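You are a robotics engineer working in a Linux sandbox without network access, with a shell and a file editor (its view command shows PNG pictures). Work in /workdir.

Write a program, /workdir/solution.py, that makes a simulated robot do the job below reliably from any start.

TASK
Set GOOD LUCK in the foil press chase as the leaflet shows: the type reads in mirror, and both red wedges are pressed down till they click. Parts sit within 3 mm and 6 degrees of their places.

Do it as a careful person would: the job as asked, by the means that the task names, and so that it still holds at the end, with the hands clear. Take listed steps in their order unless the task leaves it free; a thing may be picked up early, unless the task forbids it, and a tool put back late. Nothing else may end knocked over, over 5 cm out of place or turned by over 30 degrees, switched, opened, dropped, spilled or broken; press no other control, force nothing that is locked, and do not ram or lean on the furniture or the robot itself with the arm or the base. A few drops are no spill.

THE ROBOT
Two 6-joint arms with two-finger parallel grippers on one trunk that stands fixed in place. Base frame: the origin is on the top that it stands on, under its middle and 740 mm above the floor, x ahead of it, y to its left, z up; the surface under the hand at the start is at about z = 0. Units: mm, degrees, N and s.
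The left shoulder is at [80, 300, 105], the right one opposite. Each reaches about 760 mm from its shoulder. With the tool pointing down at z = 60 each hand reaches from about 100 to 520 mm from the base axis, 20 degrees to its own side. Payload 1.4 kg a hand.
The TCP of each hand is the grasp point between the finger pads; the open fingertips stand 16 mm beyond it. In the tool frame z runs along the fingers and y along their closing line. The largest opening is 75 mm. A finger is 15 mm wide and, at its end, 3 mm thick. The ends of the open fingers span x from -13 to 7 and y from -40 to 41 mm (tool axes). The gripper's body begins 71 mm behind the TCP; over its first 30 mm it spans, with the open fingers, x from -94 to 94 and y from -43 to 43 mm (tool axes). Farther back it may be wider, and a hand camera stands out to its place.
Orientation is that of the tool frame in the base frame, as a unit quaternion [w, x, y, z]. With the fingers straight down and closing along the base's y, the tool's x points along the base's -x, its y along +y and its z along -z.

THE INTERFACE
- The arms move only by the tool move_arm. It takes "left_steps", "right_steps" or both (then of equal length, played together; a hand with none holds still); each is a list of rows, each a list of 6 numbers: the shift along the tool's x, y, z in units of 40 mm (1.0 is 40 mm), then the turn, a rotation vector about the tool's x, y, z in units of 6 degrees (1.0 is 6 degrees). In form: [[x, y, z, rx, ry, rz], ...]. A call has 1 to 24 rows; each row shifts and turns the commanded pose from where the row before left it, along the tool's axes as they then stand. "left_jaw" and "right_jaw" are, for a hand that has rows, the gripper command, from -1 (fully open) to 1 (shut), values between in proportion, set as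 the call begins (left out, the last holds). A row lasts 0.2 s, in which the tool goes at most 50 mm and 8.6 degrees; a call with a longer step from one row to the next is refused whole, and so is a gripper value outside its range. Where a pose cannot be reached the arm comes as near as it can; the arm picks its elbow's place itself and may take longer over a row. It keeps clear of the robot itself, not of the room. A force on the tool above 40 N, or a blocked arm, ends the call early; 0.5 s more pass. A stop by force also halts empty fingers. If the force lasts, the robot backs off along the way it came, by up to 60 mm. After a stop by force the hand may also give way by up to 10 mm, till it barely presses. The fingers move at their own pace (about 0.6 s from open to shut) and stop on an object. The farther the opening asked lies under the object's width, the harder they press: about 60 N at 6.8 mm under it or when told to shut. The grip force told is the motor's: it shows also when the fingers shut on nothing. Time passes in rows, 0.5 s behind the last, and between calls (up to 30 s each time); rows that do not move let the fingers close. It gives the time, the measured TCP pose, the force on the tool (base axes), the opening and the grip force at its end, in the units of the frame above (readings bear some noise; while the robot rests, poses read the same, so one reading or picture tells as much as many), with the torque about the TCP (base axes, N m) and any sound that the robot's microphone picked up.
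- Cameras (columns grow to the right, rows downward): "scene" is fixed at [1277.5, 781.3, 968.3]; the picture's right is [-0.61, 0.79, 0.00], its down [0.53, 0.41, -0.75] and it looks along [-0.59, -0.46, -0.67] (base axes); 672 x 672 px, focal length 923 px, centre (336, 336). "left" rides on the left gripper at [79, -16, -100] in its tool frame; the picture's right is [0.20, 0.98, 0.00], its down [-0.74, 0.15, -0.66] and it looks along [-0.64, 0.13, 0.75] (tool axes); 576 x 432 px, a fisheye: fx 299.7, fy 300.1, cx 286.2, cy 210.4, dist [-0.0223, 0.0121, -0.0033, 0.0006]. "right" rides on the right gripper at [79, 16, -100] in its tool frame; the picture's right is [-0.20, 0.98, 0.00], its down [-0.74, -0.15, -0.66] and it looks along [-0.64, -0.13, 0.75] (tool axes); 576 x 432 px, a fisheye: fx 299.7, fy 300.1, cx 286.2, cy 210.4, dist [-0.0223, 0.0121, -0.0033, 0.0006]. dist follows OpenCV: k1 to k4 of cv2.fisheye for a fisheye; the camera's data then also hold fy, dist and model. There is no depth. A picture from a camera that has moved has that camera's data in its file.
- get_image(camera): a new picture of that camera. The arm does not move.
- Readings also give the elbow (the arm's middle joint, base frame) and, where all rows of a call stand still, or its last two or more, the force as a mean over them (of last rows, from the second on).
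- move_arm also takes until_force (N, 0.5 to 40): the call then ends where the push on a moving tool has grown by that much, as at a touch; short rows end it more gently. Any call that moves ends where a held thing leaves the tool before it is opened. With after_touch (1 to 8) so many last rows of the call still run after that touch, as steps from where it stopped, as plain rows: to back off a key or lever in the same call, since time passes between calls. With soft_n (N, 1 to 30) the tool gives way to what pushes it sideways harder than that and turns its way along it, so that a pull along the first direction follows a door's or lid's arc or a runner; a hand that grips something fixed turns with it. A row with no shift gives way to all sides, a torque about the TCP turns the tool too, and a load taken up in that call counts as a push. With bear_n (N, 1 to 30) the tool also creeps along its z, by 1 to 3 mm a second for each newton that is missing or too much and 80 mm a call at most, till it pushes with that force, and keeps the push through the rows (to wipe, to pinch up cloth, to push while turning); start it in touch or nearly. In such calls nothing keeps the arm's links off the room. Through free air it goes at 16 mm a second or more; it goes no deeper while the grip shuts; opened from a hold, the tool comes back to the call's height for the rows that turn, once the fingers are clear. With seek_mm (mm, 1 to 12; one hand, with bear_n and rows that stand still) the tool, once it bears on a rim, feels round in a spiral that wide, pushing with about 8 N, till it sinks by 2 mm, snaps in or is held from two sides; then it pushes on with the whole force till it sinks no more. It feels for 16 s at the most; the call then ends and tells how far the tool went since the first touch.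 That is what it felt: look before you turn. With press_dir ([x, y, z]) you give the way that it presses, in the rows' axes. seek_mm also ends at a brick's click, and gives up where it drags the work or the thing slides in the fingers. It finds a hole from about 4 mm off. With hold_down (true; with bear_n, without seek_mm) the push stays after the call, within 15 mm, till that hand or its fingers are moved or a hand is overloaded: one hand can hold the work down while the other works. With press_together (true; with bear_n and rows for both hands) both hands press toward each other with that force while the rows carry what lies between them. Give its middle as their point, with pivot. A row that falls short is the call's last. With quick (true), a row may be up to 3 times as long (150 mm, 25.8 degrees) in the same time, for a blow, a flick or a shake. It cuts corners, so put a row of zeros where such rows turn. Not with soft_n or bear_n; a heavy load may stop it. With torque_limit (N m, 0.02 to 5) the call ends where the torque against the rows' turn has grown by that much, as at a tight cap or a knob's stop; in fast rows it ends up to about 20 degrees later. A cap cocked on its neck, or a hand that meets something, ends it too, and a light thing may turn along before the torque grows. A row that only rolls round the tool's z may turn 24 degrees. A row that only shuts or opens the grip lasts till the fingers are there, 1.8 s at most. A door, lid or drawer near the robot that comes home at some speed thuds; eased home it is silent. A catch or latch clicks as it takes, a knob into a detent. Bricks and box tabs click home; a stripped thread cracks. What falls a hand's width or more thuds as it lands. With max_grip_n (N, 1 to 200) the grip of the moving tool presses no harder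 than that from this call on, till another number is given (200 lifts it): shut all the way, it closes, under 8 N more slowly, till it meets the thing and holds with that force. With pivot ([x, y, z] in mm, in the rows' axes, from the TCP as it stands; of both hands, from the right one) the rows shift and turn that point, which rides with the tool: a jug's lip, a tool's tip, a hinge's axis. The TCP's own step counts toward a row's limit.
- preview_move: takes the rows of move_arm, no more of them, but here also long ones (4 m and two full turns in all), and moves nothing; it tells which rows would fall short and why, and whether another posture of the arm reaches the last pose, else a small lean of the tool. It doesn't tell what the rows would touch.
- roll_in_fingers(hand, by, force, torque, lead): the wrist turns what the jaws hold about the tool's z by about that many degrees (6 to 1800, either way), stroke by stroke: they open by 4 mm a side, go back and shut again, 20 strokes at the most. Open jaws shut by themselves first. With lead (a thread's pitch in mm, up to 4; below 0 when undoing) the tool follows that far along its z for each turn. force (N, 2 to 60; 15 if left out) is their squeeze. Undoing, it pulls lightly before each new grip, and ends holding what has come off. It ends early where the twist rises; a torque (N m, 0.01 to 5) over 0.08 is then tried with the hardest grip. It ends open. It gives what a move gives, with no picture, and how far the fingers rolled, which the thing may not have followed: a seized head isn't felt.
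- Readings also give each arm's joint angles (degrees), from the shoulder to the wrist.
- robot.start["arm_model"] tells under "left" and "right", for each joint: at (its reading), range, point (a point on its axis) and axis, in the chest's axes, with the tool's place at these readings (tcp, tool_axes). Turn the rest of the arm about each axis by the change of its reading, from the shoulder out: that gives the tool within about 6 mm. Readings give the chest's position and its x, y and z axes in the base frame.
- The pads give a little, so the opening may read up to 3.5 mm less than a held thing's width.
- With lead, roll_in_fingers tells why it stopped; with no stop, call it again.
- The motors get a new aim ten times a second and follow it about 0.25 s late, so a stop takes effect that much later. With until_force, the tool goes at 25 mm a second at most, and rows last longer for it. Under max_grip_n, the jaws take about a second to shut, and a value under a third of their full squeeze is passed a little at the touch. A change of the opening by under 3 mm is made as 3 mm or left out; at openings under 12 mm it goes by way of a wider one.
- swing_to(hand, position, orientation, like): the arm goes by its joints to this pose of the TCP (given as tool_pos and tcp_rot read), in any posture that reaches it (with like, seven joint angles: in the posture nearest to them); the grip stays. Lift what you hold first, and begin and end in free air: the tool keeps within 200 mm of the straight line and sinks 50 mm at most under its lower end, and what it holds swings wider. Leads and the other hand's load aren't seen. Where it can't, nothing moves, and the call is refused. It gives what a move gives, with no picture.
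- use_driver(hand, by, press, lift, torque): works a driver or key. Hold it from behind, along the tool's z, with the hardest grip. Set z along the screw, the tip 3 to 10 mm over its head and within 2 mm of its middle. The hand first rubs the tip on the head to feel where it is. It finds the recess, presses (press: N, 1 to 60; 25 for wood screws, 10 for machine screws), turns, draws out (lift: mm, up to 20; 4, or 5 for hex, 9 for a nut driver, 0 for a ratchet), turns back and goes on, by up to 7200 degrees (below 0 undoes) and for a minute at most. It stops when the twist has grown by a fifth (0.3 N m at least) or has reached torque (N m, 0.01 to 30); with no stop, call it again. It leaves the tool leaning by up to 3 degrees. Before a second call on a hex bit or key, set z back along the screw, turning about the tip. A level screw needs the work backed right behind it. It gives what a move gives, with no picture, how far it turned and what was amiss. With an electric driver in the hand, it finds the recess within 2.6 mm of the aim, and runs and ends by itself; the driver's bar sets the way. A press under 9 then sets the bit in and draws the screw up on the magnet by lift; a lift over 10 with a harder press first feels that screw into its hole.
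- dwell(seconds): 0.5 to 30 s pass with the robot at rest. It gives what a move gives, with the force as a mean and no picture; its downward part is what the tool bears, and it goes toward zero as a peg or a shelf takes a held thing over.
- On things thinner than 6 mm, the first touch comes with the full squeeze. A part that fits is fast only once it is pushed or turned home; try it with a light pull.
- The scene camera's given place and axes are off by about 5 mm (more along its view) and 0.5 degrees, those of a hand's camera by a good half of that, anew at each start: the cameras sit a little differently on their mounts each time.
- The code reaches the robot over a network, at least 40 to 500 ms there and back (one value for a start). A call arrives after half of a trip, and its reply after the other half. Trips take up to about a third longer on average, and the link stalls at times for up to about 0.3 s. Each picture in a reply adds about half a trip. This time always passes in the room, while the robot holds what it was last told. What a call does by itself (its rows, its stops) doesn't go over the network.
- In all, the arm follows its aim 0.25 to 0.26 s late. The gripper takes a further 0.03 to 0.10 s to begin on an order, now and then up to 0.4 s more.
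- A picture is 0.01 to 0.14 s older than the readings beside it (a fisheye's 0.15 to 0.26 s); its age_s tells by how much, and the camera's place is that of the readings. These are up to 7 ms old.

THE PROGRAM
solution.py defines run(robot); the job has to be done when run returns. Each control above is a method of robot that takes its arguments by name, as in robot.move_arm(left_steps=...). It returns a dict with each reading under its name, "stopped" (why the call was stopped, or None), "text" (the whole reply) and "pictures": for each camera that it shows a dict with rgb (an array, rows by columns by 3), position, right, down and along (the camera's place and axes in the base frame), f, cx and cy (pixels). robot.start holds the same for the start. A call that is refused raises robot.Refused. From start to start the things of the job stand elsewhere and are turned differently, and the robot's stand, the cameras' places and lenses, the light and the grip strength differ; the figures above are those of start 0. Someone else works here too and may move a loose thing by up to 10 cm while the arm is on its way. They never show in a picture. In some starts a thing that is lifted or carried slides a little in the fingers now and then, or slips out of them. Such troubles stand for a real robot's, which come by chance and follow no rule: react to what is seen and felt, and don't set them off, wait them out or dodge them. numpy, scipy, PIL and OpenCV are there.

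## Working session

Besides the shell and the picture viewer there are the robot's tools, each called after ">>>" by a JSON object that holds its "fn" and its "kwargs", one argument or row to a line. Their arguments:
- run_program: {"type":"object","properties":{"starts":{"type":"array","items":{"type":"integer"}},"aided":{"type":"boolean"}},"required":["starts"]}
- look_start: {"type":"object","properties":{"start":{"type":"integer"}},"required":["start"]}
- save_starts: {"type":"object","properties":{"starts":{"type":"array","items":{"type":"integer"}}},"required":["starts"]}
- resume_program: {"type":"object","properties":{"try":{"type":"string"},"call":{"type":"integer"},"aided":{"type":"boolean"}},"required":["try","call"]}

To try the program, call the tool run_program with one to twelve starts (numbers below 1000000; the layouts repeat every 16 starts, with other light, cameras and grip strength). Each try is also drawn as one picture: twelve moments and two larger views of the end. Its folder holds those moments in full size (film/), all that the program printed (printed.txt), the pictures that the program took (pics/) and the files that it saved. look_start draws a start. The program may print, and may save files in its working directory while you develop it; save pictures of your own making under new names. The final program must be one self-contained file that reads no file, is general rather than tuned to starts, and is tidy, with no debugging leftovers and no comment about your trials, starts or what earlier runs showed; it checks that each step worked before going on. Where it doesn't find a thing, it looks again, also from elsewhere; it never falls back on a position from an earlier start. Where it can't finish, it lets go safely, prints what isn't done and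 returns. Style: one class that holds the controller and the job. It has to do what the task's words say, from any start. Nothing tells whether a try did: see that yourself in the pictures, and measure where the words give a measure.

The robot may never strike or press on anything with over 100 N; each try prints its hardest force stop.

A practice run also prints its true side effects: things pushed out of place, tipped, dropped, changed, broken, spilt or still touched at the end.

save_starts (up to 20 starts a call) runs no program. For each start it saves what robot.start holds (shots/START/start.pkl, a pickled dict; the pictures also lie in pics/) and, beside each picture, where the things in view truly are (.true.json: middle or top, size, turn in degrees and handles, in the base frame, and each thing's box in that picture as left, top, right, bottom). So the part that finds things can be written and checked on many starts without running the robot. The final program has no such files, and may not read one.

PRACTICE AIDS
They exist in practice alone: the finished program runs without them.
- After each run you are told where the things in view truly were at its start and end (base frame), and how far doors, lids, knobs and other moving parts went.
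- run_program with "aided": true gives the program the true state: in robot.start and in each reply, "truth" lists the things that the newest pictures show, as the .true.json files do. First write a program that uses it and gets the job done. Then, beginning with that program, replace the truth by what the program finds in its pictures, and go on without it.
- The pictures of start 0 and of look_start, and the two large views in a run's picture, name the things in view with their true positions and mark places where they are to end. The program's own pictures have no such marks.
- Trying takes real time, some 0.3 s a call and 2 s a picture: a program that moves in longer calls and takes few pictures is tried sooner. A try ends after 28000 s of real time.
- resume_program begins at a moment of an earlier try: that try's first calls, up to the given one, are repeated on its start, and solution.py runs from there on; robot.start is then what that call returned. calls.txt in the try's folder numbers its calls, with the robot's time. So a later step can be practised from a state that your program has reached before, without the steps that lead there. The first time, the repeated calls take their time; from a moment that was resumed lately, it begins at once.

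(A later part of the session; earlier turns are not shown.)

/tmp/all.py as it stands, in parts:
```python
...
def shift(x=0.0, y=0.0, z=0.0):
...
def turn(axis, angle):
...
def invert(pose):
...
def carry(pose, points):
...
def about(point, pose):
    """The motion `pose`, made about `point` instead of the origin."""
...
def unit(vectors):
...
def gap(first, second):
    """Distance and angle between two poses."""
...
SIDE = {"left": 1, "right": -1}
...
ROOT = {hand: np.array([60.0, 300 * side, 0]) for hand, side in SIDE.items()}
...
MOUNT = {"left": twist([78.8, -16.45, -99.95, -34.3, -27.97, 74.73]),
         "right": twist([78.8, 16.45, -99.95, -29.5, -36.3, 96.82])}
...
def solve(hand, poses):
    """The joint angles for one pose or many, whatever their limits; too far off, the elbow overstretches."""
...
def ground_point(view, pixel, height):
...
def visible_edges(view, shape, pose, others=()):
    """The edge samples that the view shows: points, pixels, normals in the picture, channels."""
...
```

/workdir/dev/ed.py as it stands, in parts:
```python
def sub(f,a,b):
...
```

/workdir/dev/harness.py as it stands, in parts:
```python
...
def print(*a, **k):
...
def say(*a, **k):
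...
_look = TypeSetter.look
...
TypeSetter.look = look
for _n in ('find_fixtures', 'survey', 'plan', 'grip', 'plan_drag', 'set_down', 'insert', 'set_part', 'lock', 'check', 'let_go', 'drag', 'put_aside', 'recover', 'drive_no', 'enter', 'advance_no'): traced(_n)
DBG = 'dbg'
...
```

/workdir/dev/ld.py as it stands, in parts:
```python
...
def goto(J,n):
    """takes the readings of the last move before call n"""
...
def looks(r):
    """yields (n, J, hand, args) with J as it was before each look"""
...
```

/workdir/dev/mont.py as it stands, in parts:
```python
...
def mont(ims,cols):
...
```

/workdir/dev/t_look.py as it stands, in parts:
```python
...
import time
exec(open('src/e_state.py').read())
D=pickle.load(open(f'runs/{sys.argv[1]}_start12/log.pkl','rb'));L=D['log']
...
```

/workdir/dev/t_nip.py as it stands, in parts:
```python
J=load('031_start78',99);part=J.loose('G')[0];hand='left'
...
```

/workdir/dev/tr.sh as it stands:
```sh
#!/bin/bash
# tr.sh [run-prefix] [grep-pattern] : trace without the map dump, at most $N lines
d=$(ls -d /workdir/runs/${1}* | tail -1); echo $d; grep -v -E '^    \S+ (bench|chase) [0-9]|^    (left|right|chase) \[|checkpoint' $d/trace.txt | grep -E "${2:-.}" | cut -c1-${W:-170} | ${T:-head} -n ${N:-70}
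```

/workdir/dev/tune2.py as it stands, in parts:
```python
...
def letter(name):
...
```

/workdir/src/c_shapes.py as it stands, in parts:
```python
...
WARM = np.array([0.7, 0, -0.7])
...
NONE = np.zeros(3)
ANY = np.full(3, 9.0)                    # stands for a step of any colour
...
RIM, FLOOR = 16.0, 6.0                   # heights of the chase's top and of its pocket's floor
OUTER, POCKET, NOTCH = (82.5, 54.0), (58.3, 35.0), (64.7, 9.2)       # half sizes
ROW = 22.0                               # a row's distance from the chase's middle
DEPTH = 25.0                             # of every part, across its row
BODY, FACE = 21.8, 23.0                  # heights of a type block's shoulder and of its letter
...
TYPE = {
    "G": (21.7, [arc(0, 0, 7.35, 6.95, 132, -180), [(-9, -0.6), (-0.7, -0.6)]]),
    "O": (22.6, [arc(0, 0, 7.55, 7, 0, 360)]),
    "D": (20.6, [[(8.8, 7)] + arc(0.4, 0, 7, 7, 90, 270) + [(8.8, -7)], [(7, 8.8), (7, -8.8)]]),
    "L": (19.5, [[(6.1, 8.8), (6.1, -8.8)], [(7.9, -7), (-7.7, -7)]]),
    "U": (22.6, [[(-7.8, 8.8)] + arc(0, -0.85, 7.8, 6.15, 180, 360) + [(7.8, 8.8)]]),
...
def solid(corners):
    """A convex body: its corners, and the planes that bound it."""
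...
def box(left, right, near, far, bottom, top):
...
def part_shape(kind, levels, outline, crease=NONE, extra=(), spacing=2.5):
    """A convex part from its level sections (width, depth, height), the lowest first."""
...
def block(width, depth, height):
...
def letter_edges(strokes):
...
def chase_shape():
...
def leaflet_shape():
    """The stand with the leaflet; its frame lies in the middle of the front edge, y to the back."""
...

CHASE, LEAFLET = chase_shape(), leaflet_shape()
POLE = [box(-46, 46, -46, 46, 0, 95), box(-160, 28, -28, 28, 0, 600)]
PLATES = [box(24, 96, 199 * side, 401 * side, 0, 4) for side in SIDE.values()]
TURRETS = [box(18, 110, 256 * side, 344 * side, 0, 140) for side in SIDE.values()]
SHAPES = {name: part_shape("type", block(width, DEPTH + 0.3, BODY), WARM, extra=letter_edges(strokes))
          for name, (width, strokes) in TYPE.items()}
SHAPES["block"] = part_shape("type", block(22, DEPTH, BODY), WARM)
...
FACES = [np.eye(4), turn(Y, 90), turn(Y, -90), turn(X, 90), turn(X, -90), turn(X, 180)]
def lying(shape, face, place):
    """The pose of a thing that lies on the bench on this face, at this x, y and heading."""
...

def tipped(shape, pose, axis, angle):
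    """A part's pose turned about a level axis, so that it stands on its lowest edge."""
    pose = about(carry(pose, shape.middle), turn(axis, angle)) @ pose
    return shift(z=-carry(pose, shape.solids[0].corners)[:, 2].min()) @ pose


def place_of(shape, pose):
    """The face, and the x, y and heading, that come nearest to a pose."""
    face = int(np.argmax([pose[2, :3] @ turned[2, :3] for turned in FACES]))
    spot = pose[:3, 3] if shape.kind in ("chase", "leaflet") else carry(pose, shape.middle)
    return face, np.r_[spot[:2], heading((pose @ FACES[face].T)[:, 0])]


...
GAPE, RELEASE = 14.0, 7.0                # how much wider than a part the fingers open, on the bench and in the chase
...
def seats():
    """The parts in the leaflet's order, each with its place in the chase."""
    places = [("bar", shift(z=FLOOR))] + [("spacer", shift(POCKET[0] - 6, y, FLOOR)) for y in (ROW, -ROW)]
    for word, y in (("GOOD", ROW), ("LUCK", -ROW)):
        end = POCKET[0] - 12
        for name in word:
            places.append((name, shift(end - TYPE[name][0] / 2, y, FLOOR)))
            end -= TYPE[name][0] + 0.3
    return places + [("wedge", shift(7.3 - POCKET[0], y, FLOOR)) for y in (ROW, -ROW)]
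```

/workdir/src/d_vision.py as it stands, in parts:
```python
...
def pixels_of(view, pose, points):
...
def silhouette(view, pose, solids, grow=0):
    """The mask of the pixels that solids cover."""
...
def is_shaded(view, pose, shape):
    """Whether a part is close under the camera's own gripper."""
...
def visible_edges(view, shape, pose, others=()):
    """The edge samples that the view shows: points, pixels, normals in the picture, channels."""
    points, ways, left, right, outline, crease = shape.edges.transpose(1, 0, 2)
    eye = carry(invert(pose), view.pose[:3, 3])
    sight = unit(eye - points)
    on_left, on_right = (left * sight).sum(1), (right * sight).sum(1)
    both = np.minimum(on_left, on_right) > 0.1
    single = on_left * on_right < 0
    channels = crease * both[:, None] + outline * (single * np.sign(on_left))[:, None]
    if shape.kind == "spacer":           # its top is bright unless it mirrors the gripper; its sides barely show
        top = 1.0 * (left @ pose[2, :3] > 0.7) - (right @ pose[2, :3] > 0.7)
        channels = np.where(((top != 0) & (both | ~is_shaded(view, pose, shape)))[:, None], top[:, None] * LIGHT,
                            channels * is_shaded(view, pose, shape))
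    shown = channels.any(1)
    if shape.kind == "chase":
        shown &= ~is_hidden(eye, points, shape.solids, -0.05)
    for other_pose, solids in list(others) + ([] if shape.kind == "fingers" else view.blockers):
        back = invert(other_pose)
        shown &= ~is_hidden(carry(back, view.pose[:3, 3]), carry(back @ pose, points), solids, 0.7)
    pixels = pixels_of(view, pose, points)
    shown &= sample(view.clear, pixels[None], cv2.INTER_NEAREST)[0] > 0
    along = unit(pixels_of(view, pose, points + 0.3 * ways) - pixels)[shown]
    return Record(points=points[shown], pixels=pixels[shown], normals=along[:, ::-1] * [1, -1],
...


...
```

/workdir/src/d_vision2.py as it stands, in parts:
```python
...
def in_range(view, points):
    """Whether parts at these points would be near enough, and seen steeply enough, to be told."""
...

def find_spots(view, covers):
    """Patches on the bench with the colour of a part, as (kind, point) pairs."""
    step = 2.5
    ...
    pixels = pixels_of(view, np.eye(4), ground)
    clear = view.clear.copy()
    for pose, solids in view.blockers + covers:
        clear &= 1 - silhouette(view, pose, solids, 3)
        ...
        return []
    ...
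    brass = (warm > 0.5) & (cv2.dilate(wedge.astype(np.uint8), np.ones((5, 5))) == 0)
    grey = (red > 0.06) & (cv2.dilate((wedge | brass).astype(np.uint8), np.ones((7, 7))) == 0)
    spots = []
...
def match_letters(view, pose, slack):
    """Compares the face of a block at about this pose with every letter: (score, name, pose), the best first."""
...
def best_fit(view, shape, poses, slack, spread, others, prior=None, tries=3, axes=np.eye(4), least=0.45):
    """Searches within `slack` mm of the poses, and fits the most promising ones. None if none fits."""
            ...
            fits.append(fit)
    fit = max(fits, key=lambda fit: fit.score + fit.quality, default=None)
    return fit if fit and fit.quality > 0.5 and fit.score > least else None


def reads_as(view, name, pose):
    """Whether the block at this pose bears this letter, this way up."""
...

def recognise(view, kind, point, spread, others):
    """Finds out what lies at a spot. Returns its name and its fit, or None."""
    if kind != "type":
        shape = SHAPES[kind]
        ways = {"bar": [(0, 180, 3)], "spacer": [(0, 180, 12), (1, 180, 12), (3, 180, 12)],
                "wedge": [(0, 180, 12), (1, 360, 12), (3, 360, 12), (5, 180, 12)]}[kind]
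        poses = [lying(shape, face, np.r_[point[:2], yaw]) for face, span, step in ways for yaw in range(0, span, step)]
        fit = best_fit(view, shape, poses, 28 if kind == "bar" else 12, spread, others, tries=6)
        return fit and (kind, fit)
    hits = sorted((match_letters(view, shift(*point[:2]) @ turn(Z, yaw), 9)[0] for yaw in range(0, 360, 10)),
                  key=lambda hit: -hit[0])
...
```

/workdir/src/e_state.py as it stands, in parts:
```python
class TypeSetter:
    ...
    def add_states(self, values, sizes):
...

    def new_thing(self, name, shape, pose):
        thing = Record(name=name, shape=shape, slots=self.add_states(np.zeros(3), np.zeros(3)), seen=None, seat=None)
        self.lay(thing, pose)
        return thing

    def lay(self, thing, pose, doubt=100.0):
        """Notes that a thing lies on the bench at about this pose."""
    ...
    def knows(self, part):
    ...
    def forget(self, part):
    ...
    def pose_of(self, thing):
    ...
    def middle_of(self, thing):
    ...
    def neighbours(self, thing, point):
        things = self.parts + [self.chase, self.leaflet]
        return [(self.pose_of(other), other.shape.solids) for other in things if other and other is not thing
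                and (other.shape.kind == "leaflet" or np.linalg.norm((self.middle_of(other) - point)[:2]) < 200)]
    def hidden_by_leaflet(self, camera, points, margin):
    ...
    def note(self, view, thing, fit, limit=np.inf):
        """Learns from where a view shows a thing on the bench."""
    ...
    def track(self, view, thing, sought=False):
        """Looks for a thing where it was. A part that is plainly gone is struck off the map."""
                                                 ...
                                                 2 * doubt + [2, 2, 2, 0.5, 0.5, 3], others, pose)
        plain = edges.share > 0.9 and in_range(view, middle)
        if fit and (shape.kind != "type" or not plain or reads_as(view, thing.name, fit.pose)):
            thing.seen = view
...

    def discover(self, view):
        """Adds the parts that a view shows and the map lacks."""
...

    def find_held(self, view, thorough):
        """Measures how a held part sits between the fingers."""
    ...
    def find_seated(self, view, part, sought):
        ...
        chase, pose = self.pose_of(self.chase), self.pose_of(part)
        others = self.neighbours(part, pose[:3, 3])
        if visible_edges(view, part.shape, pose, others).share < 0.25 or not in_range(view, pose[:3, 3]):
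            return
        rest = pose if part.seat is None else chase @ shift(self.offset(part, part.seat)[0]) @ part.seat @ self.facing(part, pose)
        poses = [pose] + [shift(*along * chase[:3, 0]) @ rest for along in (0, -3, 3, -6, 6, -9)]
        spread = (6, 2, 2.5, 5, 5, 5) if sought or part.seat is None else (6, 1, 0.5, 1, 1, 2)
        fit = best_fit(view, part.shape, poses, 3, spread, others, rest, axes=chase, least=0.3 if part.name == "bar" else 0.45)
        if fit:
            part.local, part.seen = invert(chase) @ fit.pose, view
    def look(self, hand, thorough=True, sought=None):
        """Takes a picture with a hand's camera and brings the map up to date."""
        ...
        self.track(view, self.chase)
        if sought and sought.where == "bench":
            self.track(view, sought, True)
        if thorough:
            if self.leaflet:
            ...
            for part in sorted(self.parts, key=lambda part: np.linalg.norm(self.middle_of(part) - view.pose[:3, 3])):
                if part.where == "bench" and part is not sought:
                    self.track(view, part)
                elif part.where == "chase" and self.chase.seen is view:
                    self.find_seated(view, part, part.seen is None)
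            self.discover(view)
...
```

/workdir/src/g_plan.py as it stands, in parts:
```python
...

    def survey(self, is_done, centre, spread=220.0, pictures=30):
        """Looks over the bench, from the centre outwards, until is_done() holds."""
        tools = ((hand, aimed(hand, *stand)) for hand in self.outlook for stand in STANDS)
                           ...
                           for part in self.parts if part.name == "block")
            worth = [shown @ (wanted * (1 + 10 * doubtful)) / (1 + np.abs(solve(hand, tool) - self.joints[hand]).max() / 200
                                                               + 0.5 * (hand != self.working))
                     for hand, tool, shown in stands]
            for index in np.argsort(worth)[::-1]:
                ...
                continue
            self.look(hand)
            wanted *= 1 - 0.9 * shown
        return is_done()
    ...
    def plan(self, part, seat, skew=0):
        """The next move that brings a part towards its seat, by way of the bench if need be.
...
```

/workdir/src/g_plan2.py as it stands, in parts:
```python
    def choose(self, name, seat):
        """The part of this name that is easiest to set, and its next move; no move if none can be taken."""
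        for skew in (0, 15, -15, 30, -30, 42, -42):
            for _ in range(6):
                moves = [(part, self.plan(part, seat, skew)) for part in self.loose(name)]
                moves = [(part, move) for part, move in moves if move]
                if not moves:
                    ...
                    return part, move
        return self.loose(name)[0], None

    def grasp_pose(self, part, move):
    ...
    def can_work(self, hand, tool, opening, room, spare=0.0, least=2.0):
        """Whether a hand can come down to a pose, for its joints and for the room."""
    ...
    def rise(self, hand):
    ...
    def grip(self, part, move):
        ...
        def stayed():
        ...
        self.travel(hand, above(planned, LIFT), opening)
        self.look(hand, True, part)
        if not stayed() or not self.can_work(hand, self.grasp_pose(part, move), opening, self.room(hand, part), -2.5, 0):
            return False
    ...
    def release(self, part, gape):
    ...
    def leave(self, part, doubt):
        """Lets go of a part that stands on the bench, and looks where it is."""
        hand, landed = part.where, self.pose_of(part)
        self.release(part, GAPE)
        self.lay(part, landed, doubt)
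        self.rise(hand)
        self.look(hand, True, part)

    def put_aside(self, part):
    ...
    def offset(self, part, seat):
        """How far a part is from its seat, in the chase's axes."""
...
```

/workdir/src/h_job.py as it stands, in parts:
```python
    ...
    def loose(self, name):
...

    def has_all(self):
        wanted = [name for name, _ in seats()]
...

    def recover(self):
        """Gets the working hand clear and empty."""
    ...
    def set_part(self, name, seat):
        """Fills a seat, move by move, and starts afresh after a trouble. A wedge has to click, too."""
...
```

```bash
cd /workdir && cp -r src /workdir/dev/src_ctx7a && cat dev/ed.py dev/mkck.py
cat > /tmp/e1.py <<'E'
exec(open('/workdir/dev/ed.py').read())
# shapes
sub('src/c_shapes.py','''TURRETS = [box(18, 110, 256 * side, 344 * side, 0, 140) for side in SIDE.values()]
SHAPES = {name: part_shape("type", block(width, DEPTH + 0.3, BODY), WARM, extra=letter_edges(strokes))
''','''TURRETS = [solid([carry(shift(*root + 3 * X) @ turn(Z, angle), (46, 19, z)) for angle in range(0, 360, 45) for z in (0, 140)])
           for root in ROOT.values()]
SHAPES = {name: part_shape("type", block(width, DEPTH + 0.3, BODY), WARM, ANY, letter_edges(strokes))
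''')
sub('src/c_shapes.py','''CHASE, LEAFLET = chase_shape(), leaflet_shape()
''','''CHASE, LEAFLET = chase_shape(), leaflet_shape()
LABEL = [box(-35, 35, -50, -38.8, RIM - 0.1, RIM + 0.2)]
''')
sub('src/c_shapes.py','''def place_of(shape, pose):''','''def distance(points, others):
    """How far points keep from solids, each group given with its pose; below zero, they are in one."""
    return min((carry(invert(pose), points) @ body.planes[:, :3].T + body.planes[:, 3]).max(1).min()
               for pose, solids in others for body in solids)


def place_of(shape, pose):''')
# vision
sub('src/d_vision.py','''    shown = channels.any(1)
    if shape.kind == "chase":''','''    if shape.kind == "type":             # upright, it shows its letter; toppled, the creases round its bright top
        channels[both & (crease[:, 0] == ANY[0]) == (both & (pose[2, 2] > 0.75)) & both] = 0
    shown = channels.any(1)
    if shape.kind == "chase":'''.replace("both & (crease[:, 0] == ANY[0]) == (both & (pose[2, 2] > 0.75)) & both","both & ((crease[:, 0] == ANY[0]) == is_upright(pose))"))
sub('src/c_shapes.py','''def tipped(shape, pose, axis, angle):''','''def is_upright(pose):
    return pose[2, 2] > 0.75


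def tipped(shape, pose, axis, angle):''')
sub('src/d_vision2.py','''def find_spots(view, covers):
    """Patches on the bench with the colour of a part, as (kind, point) pairs."""''','''def find_spots(view, covers, chase=None):
    """Patches on the bench, or else on the chase, with the colour of a part, as (kind, point) pairs."""''')
sub('src/d_vision2.py','''    clear = view.clear.copy()
''','''    clear = view.clear & (silhouette(view, *chase) if chase else 1)
''')
sub('src/d_vision2.py','''    grey = (red > 0.06) & (cv2''','''    grey = (red > (-0.2 if chase else 0.06)) & (cv2''')
sub('src/d_vision2.py','''    fit = max(fits, key=lambda fit: fit.score + fit.quality, default=None)
    return fit if''','''    fit = max(fits, key=lambda fit: fit.score + fit.quality, default=None)
    least *= 0.7 if shape.kind == "spacer" and is_shaded(view, poses[0], shape) else 1
    return fit if''')
sub('src/d_vision2.py','''def recognise(view, kind, point, spread, others):
    """Finds out what lies at a spot. Returns its name and its fit, or None."""
    if kind != "type":
        shape = SHAPES[kind]
        ways = {"bar": [(0, 180, 3)], "spacer": [(0, 180, 12), (1, 180, 12), (3, 180, 12)],
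                "wedge": [(0, 180, 12), (1, 360, 12), (3, 360, 12), (5, 180, 12)]}[kind]
        poses = [lying(shape, face, np.r_[point[:2], yaw]) for face, span, step in ways for yaw in range(0, span, step)]
        fit = best_fit(view, shape, poses, 28 if kind == "bar" else 12, spread, others, tries=6)
        return fit and (kind, fit)
''','''def read_side(view, name, pose, others):
    """Looks for its letter on each side of a block that the view shows. Returns the fit that has it there, or None."""
    shape = SHAPES[name]
    poses = [pose @ about(shape.middle, face @ turn(Z, yaw)) for face in FACES for yaw in (0, 90, 180, 270)]
    hits = [match_letters(view, turned, 3)[0] for turned in poses
            if turned[:3, 2] @ unit(view.pose[:3, 3] - turned[:3, 3]) > 0.3]
    least = max([0.6] + [score - 0.08 for score, _, _ in hits])
    poses = [turned for score, letter, turned in hits if letter == name and score > least]
    return best_fit(view, shape, poses, 2.5, (3, 3, 3, 3, 3, 3), others, tries=4, least=0.35) if poses else None


def resting_poses(shape, point):
    """The poses in which a part can lie on the bench at a point, but for those that look alike."""
    ways = {"bar": [(0, 180, 3)], "spacer": [(0, 180, 12), (1, 180, 12), (3, 180, 12)],
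            "wedge": [(0, 180, 12), (1, 360, 12), (3, 360, 12), (5, 180, 12)],
            "type": [(0, 360, 9), (1, 180, 12), (3, 180, 12), (5, 180, 12)]}[shape.kind]
    return [lying(shape, face, np.r_[point[:2], yaw]) for face, span, step in ways for yaw in range(0, span, step)]


def fit_fallen(view, shape, point, others):
    """Fits a part that has fallen at a spot: any way up and, near other things, also on them or tipped against them."""
    near = distance(point[None], others) < shape.size.max() / 2 + 15
    angles = ((-8, -4, 4, 8), (-25, 25)) if shape.kind == "bar" else ((-30, -15, 15, 30, 45),) * 2
    tilts = [np.eye(4)] + [turn(axis, angle) for axis, some in zip((Y, X), angles) for angle in some if near]
    pixel, fits = pixels_of(view, np.eye(4), point), []
    for height in (0, FLOOR, RIM, FLOOR + FACE) if near else (0,):
        poses = []
        for pose, tilt in product(resting_poses(shape, point), tilts):
            level = turn(Z, place_of(shape, pose)[1][2])
            pose = tipped(shape, pose, NONE, 0) if tilt is None else pose
            poses.append(pose)
    return fits


def recognise(view, kind, point, spread, others):
    """Finds out what lies at a spot on the bench. Returns its name and its fit, or None."""
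    if kind != "type":
        fit = best_fit(view, SHAPES[kind], resting_poses(SHAPES[kind], point), 28 if kind == "bar" else 12, spread,
                       others, tries=6)
        return fit and (kind, fit)
''')
E
python /tmp/e1.py && grep -n "def fit_fallen" src/d_vision2.py
```

```text
def sub(f,a,b):
    f='/workdir/'+f;s=open(f).read();assert s.count(a)==1,(f,a,s.count(a));open(f,'w').write(s.replace(a,b))
"""mkck.py RUN LOOK: makes a checkpoint just before that look"""
import sys,pickle,glob,os
d=sorted(glob.glob(f'/workdir/runs/{sys.argv[1]}*'))[-1];n=int(sys.argv[2])
import types
blob=pickle.load(open(d+'/looks.pkl','rb'))[n][0];os.makedirs(d+'/ck',exist_ok=True);open(f'{d}/ck/{n-1}.bin','wb').write(blob);print(f'{d}/ck/{n-1}.bin')
127:def fit_fallen(view, shape, point, others):
```

```bash
cd /workdir && cat > /tmp/e2.py <<'E'
exec(open('/workdir/dev/ed.py').read())
s=open('/workdir/src/d_vision2.py').read()
a=s.index('def fit_fallen');b=s.index('def recognise')
s=s[:a]+'''def fit_fallen(view, shape, point, others):
    """Fits a part that has fallen at a spot: any way up and, near other things, also on them or tipped against them."""
    poses, spread = resting_poses(shape, point), (10, 10, 5, 1, 1, 10)
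    if distance(point[None], others) < shape.size.max() / 2 + 15:
        angles = ((-8, -4, 0, 4, 8), (-25, 25)) if shape.kind == "bar" else ((-30, -15, 0, 15, 30, 45), (-30, -15, 15, 30, 45))
        middles = [ground_point(view, pixels_of(view, np.eye(4), point), height) for height in (13, 28)]
        poses = [shift(*middle) @ turn(Z, place[2]) @ turn(axis, angle) @ FACES[face] @ shift(*-shape.middle)
                 for face, place in (place_of(shape, pose) for pose in poses)
                 for axis, some in zip((Y, X), angles) for angle in some for middle in middles]
        spread = (10, 10, 10, 8, 8, 8)
    fit = best_fit(view, shape, poses, 28 if shape.kind == "bar" else 12, spread, others, tries=12)
    points = fit and carry(fit.pose, shape.edges[:, 0])
    return fit if fit and abs(min(distance(points, others), points[:, 2].min())) < 5 else None


'''+s[b:]
open('/workdir/src/d_vision2.py','w').write(s)

f='src/e_state.py'
sub(f,'''    def new_thing(self, name, shape, pose):
        thing = Record(name=name, shape=shape, slots=self.add_states(np.zeros(3), np.zeros(3)), seen=None, seat=None)
''','''    def new_thing(self, name, shape, pose):
        thing = Record(name=name, shape=shape, slots=self.add_states(np.zeros(3), np.zeros(3)), seen=None, seat=None,
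                       clicked=False)
''')
sub(f,'''        things = self.parts + [self.chase, self.leaflet]
        return''','''        things = [part for part in self.parts if part.name != "block"] + [self.chase, self.leaflet]
        return''')
sub(f,'''        plain = edges.share > 0.9 and in_range(view, middle)
        if fit and (shape.kind != "type" or not plain or reads_as(view, thing.name, fit.pose)):''','''        plain = edges.share > 0.9 and in_range(view, middle) and not (shape.kind == "spacer" and is_shaded(view, pose, shape))
        if fit and (shape.kind != "type" or thing.face or not plain or reads_as(view, thing.name, fit.pose)):''')
s=open('/workdir/'+f).read()
a=s.index('    def discover(');b=s.index('    def find_held(')
s=s[:a]+'''    def covers(self, view):
        """What a view is known to show, but for the chase."""
        return [(np.eye(4), PLATES)] + [(self.pose_of(thing), thing.shape.solids) for thing in self.parts + [self.leaflet]
                                        if thing and (thing.where != "bench" or thing.seen is view or thing is self.leaflet)]

    def add_part(self, view, name, fit, instead=()):
        """Puts a part on the map, in the stead of others and of the unknown blocks at its place."""
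        part, chase = self.new_thing(name, SHAPES[name], fit.pose), self.pose_of(self.chase)
        self.parts = [old for old in self.parts if all(old is not other for other in instead) and not (
            old.name == "block" and np.linalg.norm(self.middle_of(old) - self.middle_of(part)) < 25)] + [part]
        part.seen, (length, angle) = view, gap(self.pose_of(part), fit.pose)
        if length < 7 and angle < 8 and distance(self.middle_of(part)[None], [(chase, CHASE.solids)]) > 3:
            self.note(view, part, fit)
        else:
            part.where, part.local = "chase", invert(chase) @ fit.pose
        return part

    def discover(self, view):
        """Adds the parts on the bench that a view shows and the map lacks; what it can't tell is an unknown block."""
        for kind, point in find_spots(view, self.covers(view) + [(self.pose_of(self.chase), CHASE.solids)]):
            around = [part for part in self.parts if part.where not in SIDE
                      and np.linalg.norm(self.middle_of(part) - point) < (75 if kind == "bar" else 20)]
            near = [part for part in around if part.where == "bench" and part.shape.kind == kind and part.name != "block"]
            if any(part.seen is view for part in near) or kind in ("spacer", "bar") and self.hidden_by_leaflet(view.pose, point[None], 10):
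                continue
            others = self.neighbours(near[0] if near else None, point)
            found = recognise(view, kind, point, (10, 10, 5, 1, 1, 10), others)
            if found and found[1].share > 0.8:
                self.add_part(view, *found, near)
            elif kind in ("type", "wedge") and not around:
                self.parts.append(self.new_thing("block", SHAPES["block"], shift(*point[:2])))
                self.lay(self.parts[-1], shift(*point[:2]), 5)

    def find_fallen(self, view, name):
        """Adds a missing part that a view shows toppled, or on the chase."""
        shape, chase, covers = SHAPES[name], (self.pose_of(self.chase), CHASE.solids), self.covers(view)
        spots = find_spots(view, covers + [chase]) + find_spots(view, covers + [(chase[0], LABEL)] * (name == "spacer"), chase)
        fits = [fit_fallen(view, shape, point, self.neighbours(None, point)) for kind, point in spots if kind == shape.kind]
        fits = [fit for fit in fits if fit and (name not in TYPE or not is_upright(fit.pose) or reads_as(view, name, fit.pose))]
        if fits:
            self.add_part(view, name, max(fits, key=lambda fit: fit.score + fit.quality))

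'''+s[b:]
open('/workdir/'+f,'w').write(s)
sub(f,'''        others = self.neighbours(part, pose[:3, 3])
        if visible_edges(view, part.shape, pose, others).share < 0.25 or not in_range(view, pose[:3, 3]):
            return
        rest = pose if part.seat is None else chase @ shift(self.offset(part, part.seat)[0]) @ part.seat @ self.facing(part, pose)
''','''        others = self.neighbours(part, pose[:3, 3])
        rest = pose if part.seat is None else chase @ shift(self.offset(part, part.seat)[0]) @ part.seat @ self.facing(part, pose)
        if visible_edges(view, part.shape, rest, others).share < 0.25 or not in_range(view, pose[:3, 3]):
            return
''')
sub(f,'''        poses = [pose] + [shift(*along * chase[:3, 0]) @ rest for along in (0, -3, 3, -6, 6, -9)]
        spread = (6, 2, 2.5, 5, 5, 5) if sought or part.seat is None else (6, 1, 0.5, 1, 1, 2)
        fit = best_fit(view, part.shape, poses, 3, spread, others, rest, axes=chase, least=0.3 if part.name == "bar" else 0.45)
''','''        poses = [pose] + [shift(*along * chase[:3, 0]) @ rest for along in (0, -3, 3, -6, 6, -9) if part.seat is not None]
        spread = (3, 3, 3, 4, 4, 4) if part.seat is None else (6, 2, 2.5, 5, 5, 5) if sought else (6, 1, 0.5, 1, 1, 2)
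        fit = best_fit(view, part.shape, poses, 6 if part.seat is None else 3, spread, others, rest, axes=chase,
                       least=0.3 if part.name == "bar" else 0.45)
''')
sub(f,'''        if sought and sought.where == "bench":
            self.track(view, sought, True)
''','''        if sought:
            (self.track if sought.where == "bench" else self.find_seated)(view, sought, True)
''')
sub(f,'''                if part.where == "bench" and part is not sought:
                    self.track(view, part)
                elif part.where == "chase" and self.chase.seen is view:
''','''                if part.where == "bench" and part is not sought:
                    self.track(view, part)
                elif part.where == "chase" and part is not sought and self.chase.seen is view:
''')

f='src/g_plan.py'
sub(f,'''    def survey(self, is_done, centre, spread=220.0, pictures=30):
        """Looks over the bench, from the centre outwards, until is_done() holds."""''','''    def survey(self, is_done, centre, spread=220.0, pictures=30, missing=None, side=NONE):
        """Looks over the bench, from the centre outwards and by choice from one side, until is_done() holds."""''')
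sub(f,'''            worth = [shown @ (wanted * (1 + 10 * doubtful)) / (1 + np.abs(solve(hand, tool) - self.joints[hand]).max() / 200
                                                               + 0.5 * (hand != self.working))
                     for hand, tool, shown in stands]''','''            worth = [shown @ (wanted * (1 + 10 * doubtful)) * np.exp(5 * unit((tool @ MOUNT[hand])[:3, 3] - centre) @ side)
                     / (1 + np.abs(solve(hand, tool) - self.joints[hand]).max() / 200 + 0.5 * (hand != self.working))
                     for hand, tool, shown in stands]''')
sub(f,'''            self.look(hand)
            wanted *=''','''            view = self.look(hand)
            if missing and not is_done():
                self.find_fallen(view, missing)
            wanted *=''')

f='src/h_job.py'
s=open('/workdir/'+f).read()
a=s.index('    def has_all(');b=s.index('    def recover(')
s=s[:a]+'''    def has_all(self, names=NAMES):
        return all(sum(part.name == name for part in self.parts) >= NAMES.count(name) for name in names)

    def find(self, name):
        """Makes sure that a loose part of this name is on the map. One that was lost is first sought where it was."""
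        if name in self.last_seen:
            self.survey(lambda: self.has_all([name]), self.last_seen.pop(name), 70, 8, name)
        if not self.survey(lambda: self.loose(name), self.middle_of(self.chase), 300, 30, name):
            raise RuntimeError("it was not found")
        for part in self.loose(name):
            if name in TYPE and part.face:
                self.inspect(part)

    def inspect(self, part):
        """Looks at a toppled block from all round to find its letter. If none shows, the block is turned over as it lies."""
        def is_read():
            fit = self.knows(part) and part.seen and read_side(
                part.seen, part.name, self.pose_of(part), self.neighbours(part, self.middle_of(part)))
            return fit and self.add_part(part.seen, part.name, fit, [part]) or not self.knows(part)

        facing = place_of(part.shape, self.pose_of(part))[1][2]
        for angle in (0, 180, 90, 270):
            self.survey(is_read, self.middle_of(part), 25, 1, side=turn(Z, facing + angle)[:3, 0])

'''+s[b:]
open('/workdir/'+f,'w').write(s)
sub('src/c_shapes.py','''    return places + [("wedge", shift(7.3 - POCKET[0], y, FLOOR)) for y in (ROW, -ROW)]
''','''    return places + [("wedge", shift(7.3 - POCKET[0], y, FLOOR)) for y in (ROW, -ROW)]


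NAMES = [name for name, _ in seats()]
''')
f='src/g_plan2.py'
sub(f,'''                moves = [(part, self.plan(part, seat, skew)) for part in self.loose(name)]
''','''                moves = [(part, self.plan(part, seat, skew)) for part in parts]
''')
sub(f,'''        """The part of this name that is easiest to set, and its next move; no move if none can be taken."""
''','''        """The part of this name that is easiest to set, or that lies in the way, and its next move if it has one."""
        parts = [part for part in self.loose(name) if part.where == "chase"] or self.loose(name)
''')
sub(f,'''        return self.loose(name)[0], None
''','''        return parts[0], None
''')
sub(f,'''        self.look(hand, True, part)
        if not stayed() or not self.can_work(''','''        if self.look(hand, True, part) is not part.seen and part.where == "chase":
            self.forget(part)
        if not stayed() or not self.can_work(''')
sub(f,'''        """Lets go of a part that stands on the bench, and looks where it is."""
        hand, landed = part.where, self.pose_of(part)
        self.release(part, GAPE)
        self.lay(part, landed, doubt)
        self.rise(hand)
        self.look(hand, True, part)
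''','''        """Lets go of a part that stands on the bench, and looks where it is. A letter that had toppled is read anew."""
        hand, landed, toppled = part.where, self.pose_of(part), part.name in TYPE and part.face
        self.release(part, GAPE)
        self.lay(part, landed, doubt)
        self.rise(hand)
        if toppled:
            self.forget(part)
        self.look(hand, True, None if toppled else part)
''')
E
python /tmp/e2.py && cat > dev/x10.py <<'E'
def experiment(J):
    for p in J.parts: p.clicked=False
    J.last_seen['O']=np.array([359.29,-57.5,48.28])
    J.set_part(*seats()[5])
E
sed -i "s/'recover', 'drive_no'/'recover', 'inspect', 'add_part_no', 'find_fallen', 'drive_no'/" dev/harness.py
cat >> dev/harness.py <<'E'


_fit_fallen = fit_fallen
def fit_fallen(view, shape, point, others):
    t0 = time.process_time(); f = _fit_fallen(view, shape, point, others)
    say('    fallen?', point[:2].round(), f and (carry(f.pose, shape.middle).round(1), 'up', f.pose[2, :3].round(2), 'face', place_of(shape, f.pose)[0], round(float(f.score), 2), round(f.quality, 2)), f'{time.process_time() - t0:.1f}s')
    return f
_read_side = read_side
def read_side(view, name, pose, others):
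    f = _read_side(view, name, pose, others)
    say('    read_side', f and (carry(f.pose, SHAPES[name].middle).round(1), 'letter towards', f.pose[:3, 2].round(2), round(float(f.score), 2), round(f.quality, 2)))
    return f
E
python dev/mkck.py 031_start75 206 && python dev/build.py exp=dev/x10.py ck=runs/031_start75/ck/205.bin
```

```text
/workdir/runs/031_start75/ck/205.bin
2163 lines
```

>>> {"fn": "resume_program", "kwargs": {
  "try": "031_start75",
  "call": 205
}}

```text
start 75: the program ran to its end; ended at 817 s after 257 calls; force stops 0; side effects: none; picture: runs/033_start75/film.png
truly, at the start (base frame, mm): line spacing bar middle [178.0, -62.0, 5.0], turned -174.0 degrees; end spacer middle [466.0, -27.0, 10.0], turned -71.0 degrees; letter g type block middle [194.0, -144.0, 12.0], turned -107.0 degrees; letter o type block middle [390.0, -17.0, 12.0], turned -51.0 degrees; letter o type block middle [337.0, -9.0, 12.0], turned -87.0 degrees; letter d type block middle [611.0, -202.0, 12.0], turned -56.0 degrees; end spacer middle [665.0, -62.0, 10.0], turned -62.0 degrees; letter l type block middle [302.0, -203.0, 12.0], turned 14.0 degrees; letter u type block middle [480.0, -264.0, 12.0], turned 45.0 degrees; letter c type block middle [165.0, 1.0, 12.0], turned -120.0 degrees; letter k type block middle [415.0, -266.0, 12.0], turned 82.0 degrees; locking wedge middle [541.0, -19.0, 7.0], turned 99.0 degrees; locking wedge middle [560.0, -119.0, 7.0], turned -54.0 degrees; leaflet middle [472.0, 169.0, 133.0], turned 8.0 degrees; letter e type block middle [240.0, -150.0, 12.0], turned 0.0 degrees; letter t type block middle [620.0, -90.0, 12.0], turned -4.0 degrees
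truly, at the end (base frame, mm): line spacing bar middle [400.0, -115.0, 11.0], turned 180.0 degrees; end spacer middle [452.0, -93.0, 16.0], turned -180.0 degrees; letter g type block middle [435.0, -93.0, 18.0], turned 0.0 degrees; letter o type block middle [413.0, -93.0, 18.0], turned -180.0 degrees; letter o type block middle [390.0, -93.0, 18.0], turned 0.0 degrees; letter d type block middle [611.0, -202.0, 12.0], turned -56.0 degrees; end spacer middle [451.0, -137.0, 16.0], turned 0.0 degrees; letter l type block middle [302.0, -203.0, 12.0], turned 14.0 degrees; letter u type block middle [480.0, -264.0, 12.0], turned 45.0 degrees; letter c type block middle [165.0, 1.0, 12.0], turned -120.0 degrees; letter k type block middle [415.0, -266.0, 12.0], turned 82.0 degrees; locking wedge middle [541.0, -19.0, 7.0], turned 99.0 degrees; locking wedge middle [560.0, -119.0, 7.0], turned -54.0 degrees; letter e type block middle [240.0, -150.0, 12.0], turned 0.0 degrees; letter t type block middle [620.0, -90.0, 12.0], turned -4.0 degrees; leaflet middle [472.0, 169.0, 133.0], turned 8.0 degrees
```

```bash
cd /workdir && N=100 W=190 dev/tr.sh 033 | grep -v -E 'stage|> plan|survey' | head -80
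```

```text
/workdir/runs/033_start75
[205] 318s > set_part O [-9.9 22.   6. ]h0
  [207] look right [329.7 -32.1  90.6]h-135 C - O* spacer* G* bar* spacer* wedge NEW [('block', 0, 348, -49)]  0.7s
[207] 322s > find_fallen <rec> O
    fallen? [348. -49.] None 5.9s
  [209] look right [274.6 -86.9 129.5]h-135 C - K U L E bar* C spacer*   0.7s
[209] 330s > find_fallen <rec> O
    fallen? [350. -46.] None 8.4s
  [211] look right [457.5 -69.3  91.4]h-105 - L wedge T wedge   0.5s
[211] 342s > find_fallen <rec> O
    fallen? [342. -42.] None 4.9s
  [213] look right [ 272.9 -242.2  129.4]h-120 C - K U L O* E G* bar* C spacer*   0.8s
[213] 350s > find_fallen <rec> O
    fallen? [352. -38.] None 5.4s
  [215] look right [ 322.7 -152.7  130.3]h-105 C - K U L O* E bar* C spacer* wedge   0.8s
[215] 359s > find_fallen <rec> O
    fallen? [350. -40.] None 8.0s
  [217] look right [ 502.3 -178.3  128.9]h-164 - L U wedge D T wedge   0.4s
[217] 371s > find_fallen <rec> O
  [220] look right [ 172.7 -109.4   90.8]h-165 C - E C   0.3s
[220] 375s > find_fallen <rec> O
  [223] look right [527.  -29.  139.4]h120 C - K O* wedge spacer* G* T spacer*   0.5s
[223] 379s > find_fallen <rec> O
  [225] look right [ 321.9 -149.9   88.2]h164 C L L O* G* bar* spacer*   0.7s
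[225] 383s > find_fallen <rec> O
    fallen? [352. -47.] None 6.2s
  [227] look right [ 504.2 -180.4  131.8]h-165 - L U wedge D T wedge   0.4s
[227] 392s > find_fallen <rec> O
  [230] look right [211.1 -40.7 129.8]h-165 - - L E C NEW [('block', 0, 347, -48)] GONE ['block'] 0.4s
[230] 397s > find_fallen <rec> O
    fallen? [347. -48.] None 7.0s
  [233] look right [ 440.  -300.1   91.3]h180 C - K U O* wedge spacer* G* T spacer* wedge   0.8s
[233] 408s > find_fallen <rec> O
  [236] look right [ 250.6 -409.7   90.5]h-120 - -    0.6s
[236] 412s > find_fallen <rec> O
  [238] look right [ 649.5 -144.7  143.2]h-110 - - T   0.5s
[238] 417s > find_fallen <rec> O
  [241] look right [158.5  67.8  91.2]h-15 - - C   0.2s
[241] 424s > find_fallen <rec> O
  [245] look right [ 599.9 -298.   140.4]h-131 - L wedge D T wedge   0.3s
[245] 432s > find_fallen <rec> O
  [247] look right [ 429.  -397.2   88.1]h-105 - - L E   0.2s
[247] 436s > find_fallen <rec> O
  [250] look right [ 216.5 -147.5   89.2]h-45 C - E C   0.5s
[250] 440s > find_fallen <rec> O
    fallen? [351. -37.] None 8.1s
  [254] look left [272.  357.  129.9]h-165 - -    0.2s
[254] 456s > find_fallen <rec> O
  [256] look left [426.3 398.5  90.6]h150 - -    0.2s
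[256] 458s > find_fallen <rec> O
  [259] look left [250.2 408.2  90.6]h120 - -    0.1s
[259] 461s > find_fallen <rec> O
  [262] look right [ 389.4 -109.6   91.4]h165 C L K L O* spacer* G* bar* spacer* wedge   0.8s
[262] 469s > find_fallen <rec> O
    fallen? [347. -48.] None 5.0s
  [264] look right [ 649.7 -141.9  140. ]h-165 - -    0.1s
[264] 478s > find_fallen <rec> O
  [266] look right [ 671.  -300.3  135.4]h126 - -    0.1s
[266] 481s > find_fallen <rec> O
  [268] look right [590.1   4.8 136.5]h120 - - U wedge   0.2s
[268] 484s > find_fallen <rec> O
  [270] look right [ 274.6 -357.   130.3]h120 - - K U   0.3s
[270] 489s > find_fallen <rec> O
  [272] look right [ 216.7 -146.5   90.4]h180 C L L E C   0.3s
[272] 493s > find_fallen <rec> O
  [275] look right [118.3 -88.2  90.6]h166 - - C   0.3s
[275] 496s > find_fallen <rec> O
  [278] look right [157.2  65.5 129. ]h-105 - L    0.3s
[278] 500s > find_fallen <rec> O
    fallen? [345. -47.] None 6.3s
  [282] look left [350.1 377.4 130.5]h-165 - -    0.1s
[282] 513s > find_fallen <rec> O
  [285] look right [ 520.6 -300.7  132.3]h180 - - D T wedge   0.3s
[285] 518s > find_fallen <rec> O
  [287] look right [ 671.7 -300.2  136.9]h180 - -    0.1s
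[287] 521s > find_fallen <rec> O
  [289] look right [ 272.5 -356.8  130.4]h165 C - K L O* bar* spacer*   0.5s
[289] 525s > find_fallen <rec> O
  [291] look right [588.8   4.3 142. ]h155 - - wedge D T wedge   0.3s
[291] 530s > find_fallen <rec> O
```

```bash
cd /workdir && N=400 W=190 dev/tr.sh 033 | grep -v -E 'stage|> plan|survey|> find_fallen' | awk '/\[29[3-9]\]/{f=1} f' | grep -v 'look.*- -' | head -50; cat > dev/t_fall.py <<'E'
# t_fall.py RUN NAME n... : runs find_fallen on those looks and draws the fits
ims=[];_bf=best_fit;ALL=[]
def best_fit(view, shape, poses, slack, spread, others, prior=None, tries=3, axes=np.eye(4), least=0.45):
    if tries==12:
        global refine
        _r=refine;got=[]
        def refine(*a,**k):
            f=_r(*a,**k);got.append(f);return f
        f=_bf(view,shape,poses,slack,spread,others,prior,tries,axes,least);refine=_r
        got=sorted(filter(None,got),key=lambda f:-f.score-f.quality)
        for g in got[:4]:
            pts=carry(g.pose,shape.edges[:,0])
            print('      ',carry(g.pose,shape.middle).round(1),g.pose[2,:3].round(2),'s %.2f q %.2f n %d d %.1f z %.1f'%(g.score,g.quality,g.count,distance(pts,others),pts[:,2].min()))
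        if got: ALL.append((view,shape,got[0].pose,others))
        return f
    return _bf(view,shape,poses,slack,spread,others,prior,tries,axes,least)
for n,J,hand,a in looks(sys.argv[1]):
    if n not in map(int,sys.argv[3:]): continue
    goto(J,n);print(n);view=_look(J,hand,*a);J.find_fallen(view,sys.argv[2])
for view,shape,pose,others in ALL:
    im=cv2.resize(view.image.astype(np.uint8)[...,::-1],None,fx=5,fy=5,interpolation=cv2.INTER_CUBIC)
    for p in visible_edges(view,shape,pose,others).pixels: cv2.circle(im,tuple(np.round((p+.5)*5).astype(int)),1,(255,255,0),-1)
    c=(pixels_of(view,pose,shape.middle)*5).astype(int);r=200
    ims.append(cv2.copyMakeBorder(im,r,r,r,r,0)[c[1]:c[1]+2*r,c[0]:c[0]+2*r])
cv2.imwrite('/workdir/dev/m0.png',mont(ims,4))
E
dev/py dev/t_fall.py 033 O 207 209 211 213 215 225 262 278
```

```text
    fallen? [249. 415.] None 0.3s
  [300] look right [ 427.4 -399.2   91.6]h-150 C L K L O* bar* spacer*   0.4s
[300] 547s > recover
  [302] look right [ 427.9 -202.1   89.3]h-120 C L K U O* D spacer* G* bar* spacer* wedge   0.8s
    fallen? [344. -32.] None 0.4s
  [306] look right [329.4 -34.7  90.5]h-90 - L wedge C   0.4s
    fallen? [348. -43.] None 6.1s
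  [310] look right [ 441.4 -299.6   87.1]h-135 C - K U L O* bar*   0.6s
    fallen? [343. -31.] None 0.4s
  [331] look right [ 173.  -107.6  128.8]h150 C L L E C NEW [('block', 0, 350, -47)] GONE ['block'] 0.5s
    fallen? [350. -47.] (array([348.4, -50. ,  10.6]), 'up', array([0.01, 1.  , 0.09]), 'face', 3, 0.74, np.float64(0.9)) 6.7s
[331] 607s > inspect <O>
    read_side None
  [334] look right [440.2  81.5 140. ]h135 C L wedge O   0.3s
    read_side None
    read_side None
  [336] look right [ 428.3 -200.5   88.1]h-120 C L K U O* D spacer* G* bar* spacer* wedge O   0.6s
    read_side None
    read_side None
  [339] look right [211.3 -40.3  89.7]h-165 C L L E C O   0.7s
    read_side None
    read_side None
  [342] look right [526.3 -27.3 142.1]h-60 - L wedge O   0.2s
    read_side (array([344.8, -51.2,  12.4]), 'letter towards', array([ 0.97, -0.22,  0.04]), 0.66, np.float64(0.85))
[342] < plan <right lean -27 seats False n 3 skew 0 goal [202. -86.]> cpu 2.9
[343] 634s > grip <O> <right lean -27 seats False n 3 skew 0 goal [202. -86.]>
  [346] look right [345.6 -53.5  59.4]h-103 C - O* wedge spacer* G* C spacer* wedge O NEW [('T', 0, 622, -94)] GONE ['T'] 0.9s
  [348] look right [347.  -49.8  26.6]h-103 C - O   0.1s
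  [350] look right [346.5 -49.8  22.8]h-104 C - O   0.1s
[351] < grip True cpu 1.4
[352] 648s > set_down <O> [202.2 -85.5  11.3]h75
    held O True [-0.8  0.1  1.5 -0.1  4.5 -0. ] 
[361] 659s > recover
    fallen? [204. -74.] None 0.3s
  [368] look right [ 214.7 -143.5  129.7]h-45 C L O* E bar* C NEW [('block', 0, 205, -76)] GONE ['block'] 0.5s
    fallen? [205. -76.] (array([205.2, -75.9,   9.5]), 'up', array([0.  , 1.  , 0.01]), 'face', 3, 0.72, np.float64(0.8)) 0.4s
[368] 665s > inspect <O>
    read_side None
    read_side None
    read_side None
  [374] look right [329.9 -31.7  91.4]h-45 - L E O   0.4s
    read_side None
    read_side None
  [377] look right [ 273.3 -241.9   91.6]h-120 C - K U L E bar* O   0.4s
    read_side None
    read_side None
    read_side None
[379] < plan <left lean -40 seats False n 2 skew 0 goal [206. -78.]> cpu 2.4
[381] 685s > grip <O> <left lean -40 seats False n 2 skew 0 goal [206. -78.]>
[381] ! grip raised no free way
207
[207] 322s > find_fallen <rec> O
       [353.6 -49.3   1. ] [-0.98  0.05 -0.19] s 0.54 q 0.83 n 39 d 0.2 z -12.6
       [345.9 -50.1  11.9] [0.01 1.   0.03] s 0.61 q 0.74 n 50 d 0.9 z -1.2
       [345.3 -49.3  13.7] [-0.96  0.29  0.01] s 0.58 q 0.71 n 42 d 0.3 z -0.8
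       [346.8 -49.   10.7] [-0.01 -0.3  -0.95] s 0.58 q 0.69 n 41 d 0.2 z -3.6
    fallen? [348. -49.] None 5.4s
209
[209] 330s > find_fallen <rec> O
       [348.6 -48.3   8.4] [0.04 1.   0.05] s 0.68 q 0.85 n 53 d 2.6 z -5.1
       [352.  -46.6   3. ] [-0.04  1.    0.06] s 0.69 q 0.82 n 53 d 4.6 z -10.6
       [351.9 -46.3   3.3] [-0.04  1.    0.07] s 0.69 q 0.81 n 55 d 4.8 z -10.5
       [349.  -47.5   7.9] [0.08 1.   0.05] s 0.69 q 0.81 n 55 d 3.2 z -6.0
    fallen? [350. -46.] None 7.7s
211
[211] 342s > find_fallen <rec> O
       [343.  -45.1   7.3] [0.05 1.   0.01] s 0.73 q 0.91 n 49 d 5.5 z -6.0
       [342.9 -45.1   7. ] [0.04 1.   0.01] s 0.73 q 0.78 n 42 d 5.6 z -6.2
       [341.9 -43.7   4.9] [-0.03  1.    0.05] s 0.72 q 0.76 n 41 d 7.2 z -8.6
       [341.6 -42.7   4. ] [-0.03  1.    0.07] s 0.70 q 0.74 n 42 d 8.0 z -9.6
    fallen? [342. -42.] None 5.0s
213
[213] 350s > find_fallen <rec> O
       [349.1 -43.4   9.9] [-0.01  0.67  0.75] s 0.63 q 0.76 n 31 d 2.7 z -6.8
       [348.8 -45.1  12.4] [-0.66  0.75  0.05] s 0.65 q 0.73 n 24 d 0.9 z -4.9
       [349.5 -42.3   8.4] [ 0.    0.61 -0.79] s 0.62 q 0.73 n 30 d 4.0 z -8.0
       [347.7 -46.5  14.8] [-0.03  0.69  0.72] s 0.64 q 0.68 n 28 d -0.1 z -2.1
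    fallen? [352. -38.] None 5.4s
215
[215] 359s > find_fallen <rec> O
       [347.9 -44.8   7.2] [-0.05 -0.06 -1.  ] s 0.74 q 0.98 n 42 d 4.2 z -5.6
       [347.3 -46.7   8.9] [-1.    0.06 -0.03] s 0.74 q 0.98 n 41 d 2.5 z -3.5
       [348.5 -42.8   5.4] [-0.03  0.99  0.12] s 0.73 q 0.80 n 35 d 7.4 z -8.8
       [348.2 -43.2  10.1] [-0.05  0.74 -0.67] s 0.74 q 0.76 n 32 d 3.1 z -7.0
    fallen? [350. -40.] None 7.2s
225
[225] 383s > find_fallen <rec> O
       [350.8 -48.2   6.4] [-0.04  1.    0.02] s 0.69 q 0.78 n 49 d 3.3 z -6.9
       [348.2 -49.4   9.6] [-0.    1.    0.06] s 0.71 q 0.73 n 45 d 1.9 z -3.7
       [348.1 -49.4   9.7] [-0.    1.    0.06] s 0.70 q 0.72 n 44 d 1.6 z -3.6
       [343.5 -52.1  15.1] [-0.99  0.13 -0.02] s 0.65 q 0.69 n 43 d -3.9 z 2.1
    fallen? [352. -47.] None 5.6s
262
[262] 469s > find_fallen <rec> O
       [349.4 -46.6  -3.4] [-0.99 -0.17 -0.  ] s 0.80 q 1.00 n 50 d 2.2 z -16.7
       [349.5 -46.6  -4.1] [-0.03  0.15 -0.99] s 0.81 q 0.98 n 49 d 2.2 z -17.4
       [348.3 -48.9   6.7] [0.06 0.99 0.13] s 0.80 q 0.96 n 48 d 2.1 z -7.7
       [348.3 -48.9   6.7] [0.06 0.99 0.13] s 0.80 q 0.96 n 48 d 2.1 z -7.7
    fallen? [347. -48.] None 5.3s
278
[278] 500s > find_fallen <rec> O
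       [354.  -50.    4.6] [-0.06  1.   -0.03] s 0.72 q 1.00 n 43 d 1.6 z -8.9
       [352.2 -50.    6. ] [0.01 1.   0.08] s 0.72 q 1.00 n 43 d 1.7 z -7.6
       [352.1 -50.    6.1] [0.02 1.   0.07] s 0.72 q 1.00 n 43 d 1.8 z -7.5
       [346.9 -49.5  10.6] [ 0.03 -0.06 -1.  ] s 0.71 q 0.98 n 40 d 1.9 z -2.1
    fallen? [345. -47.] None 6.4s
```

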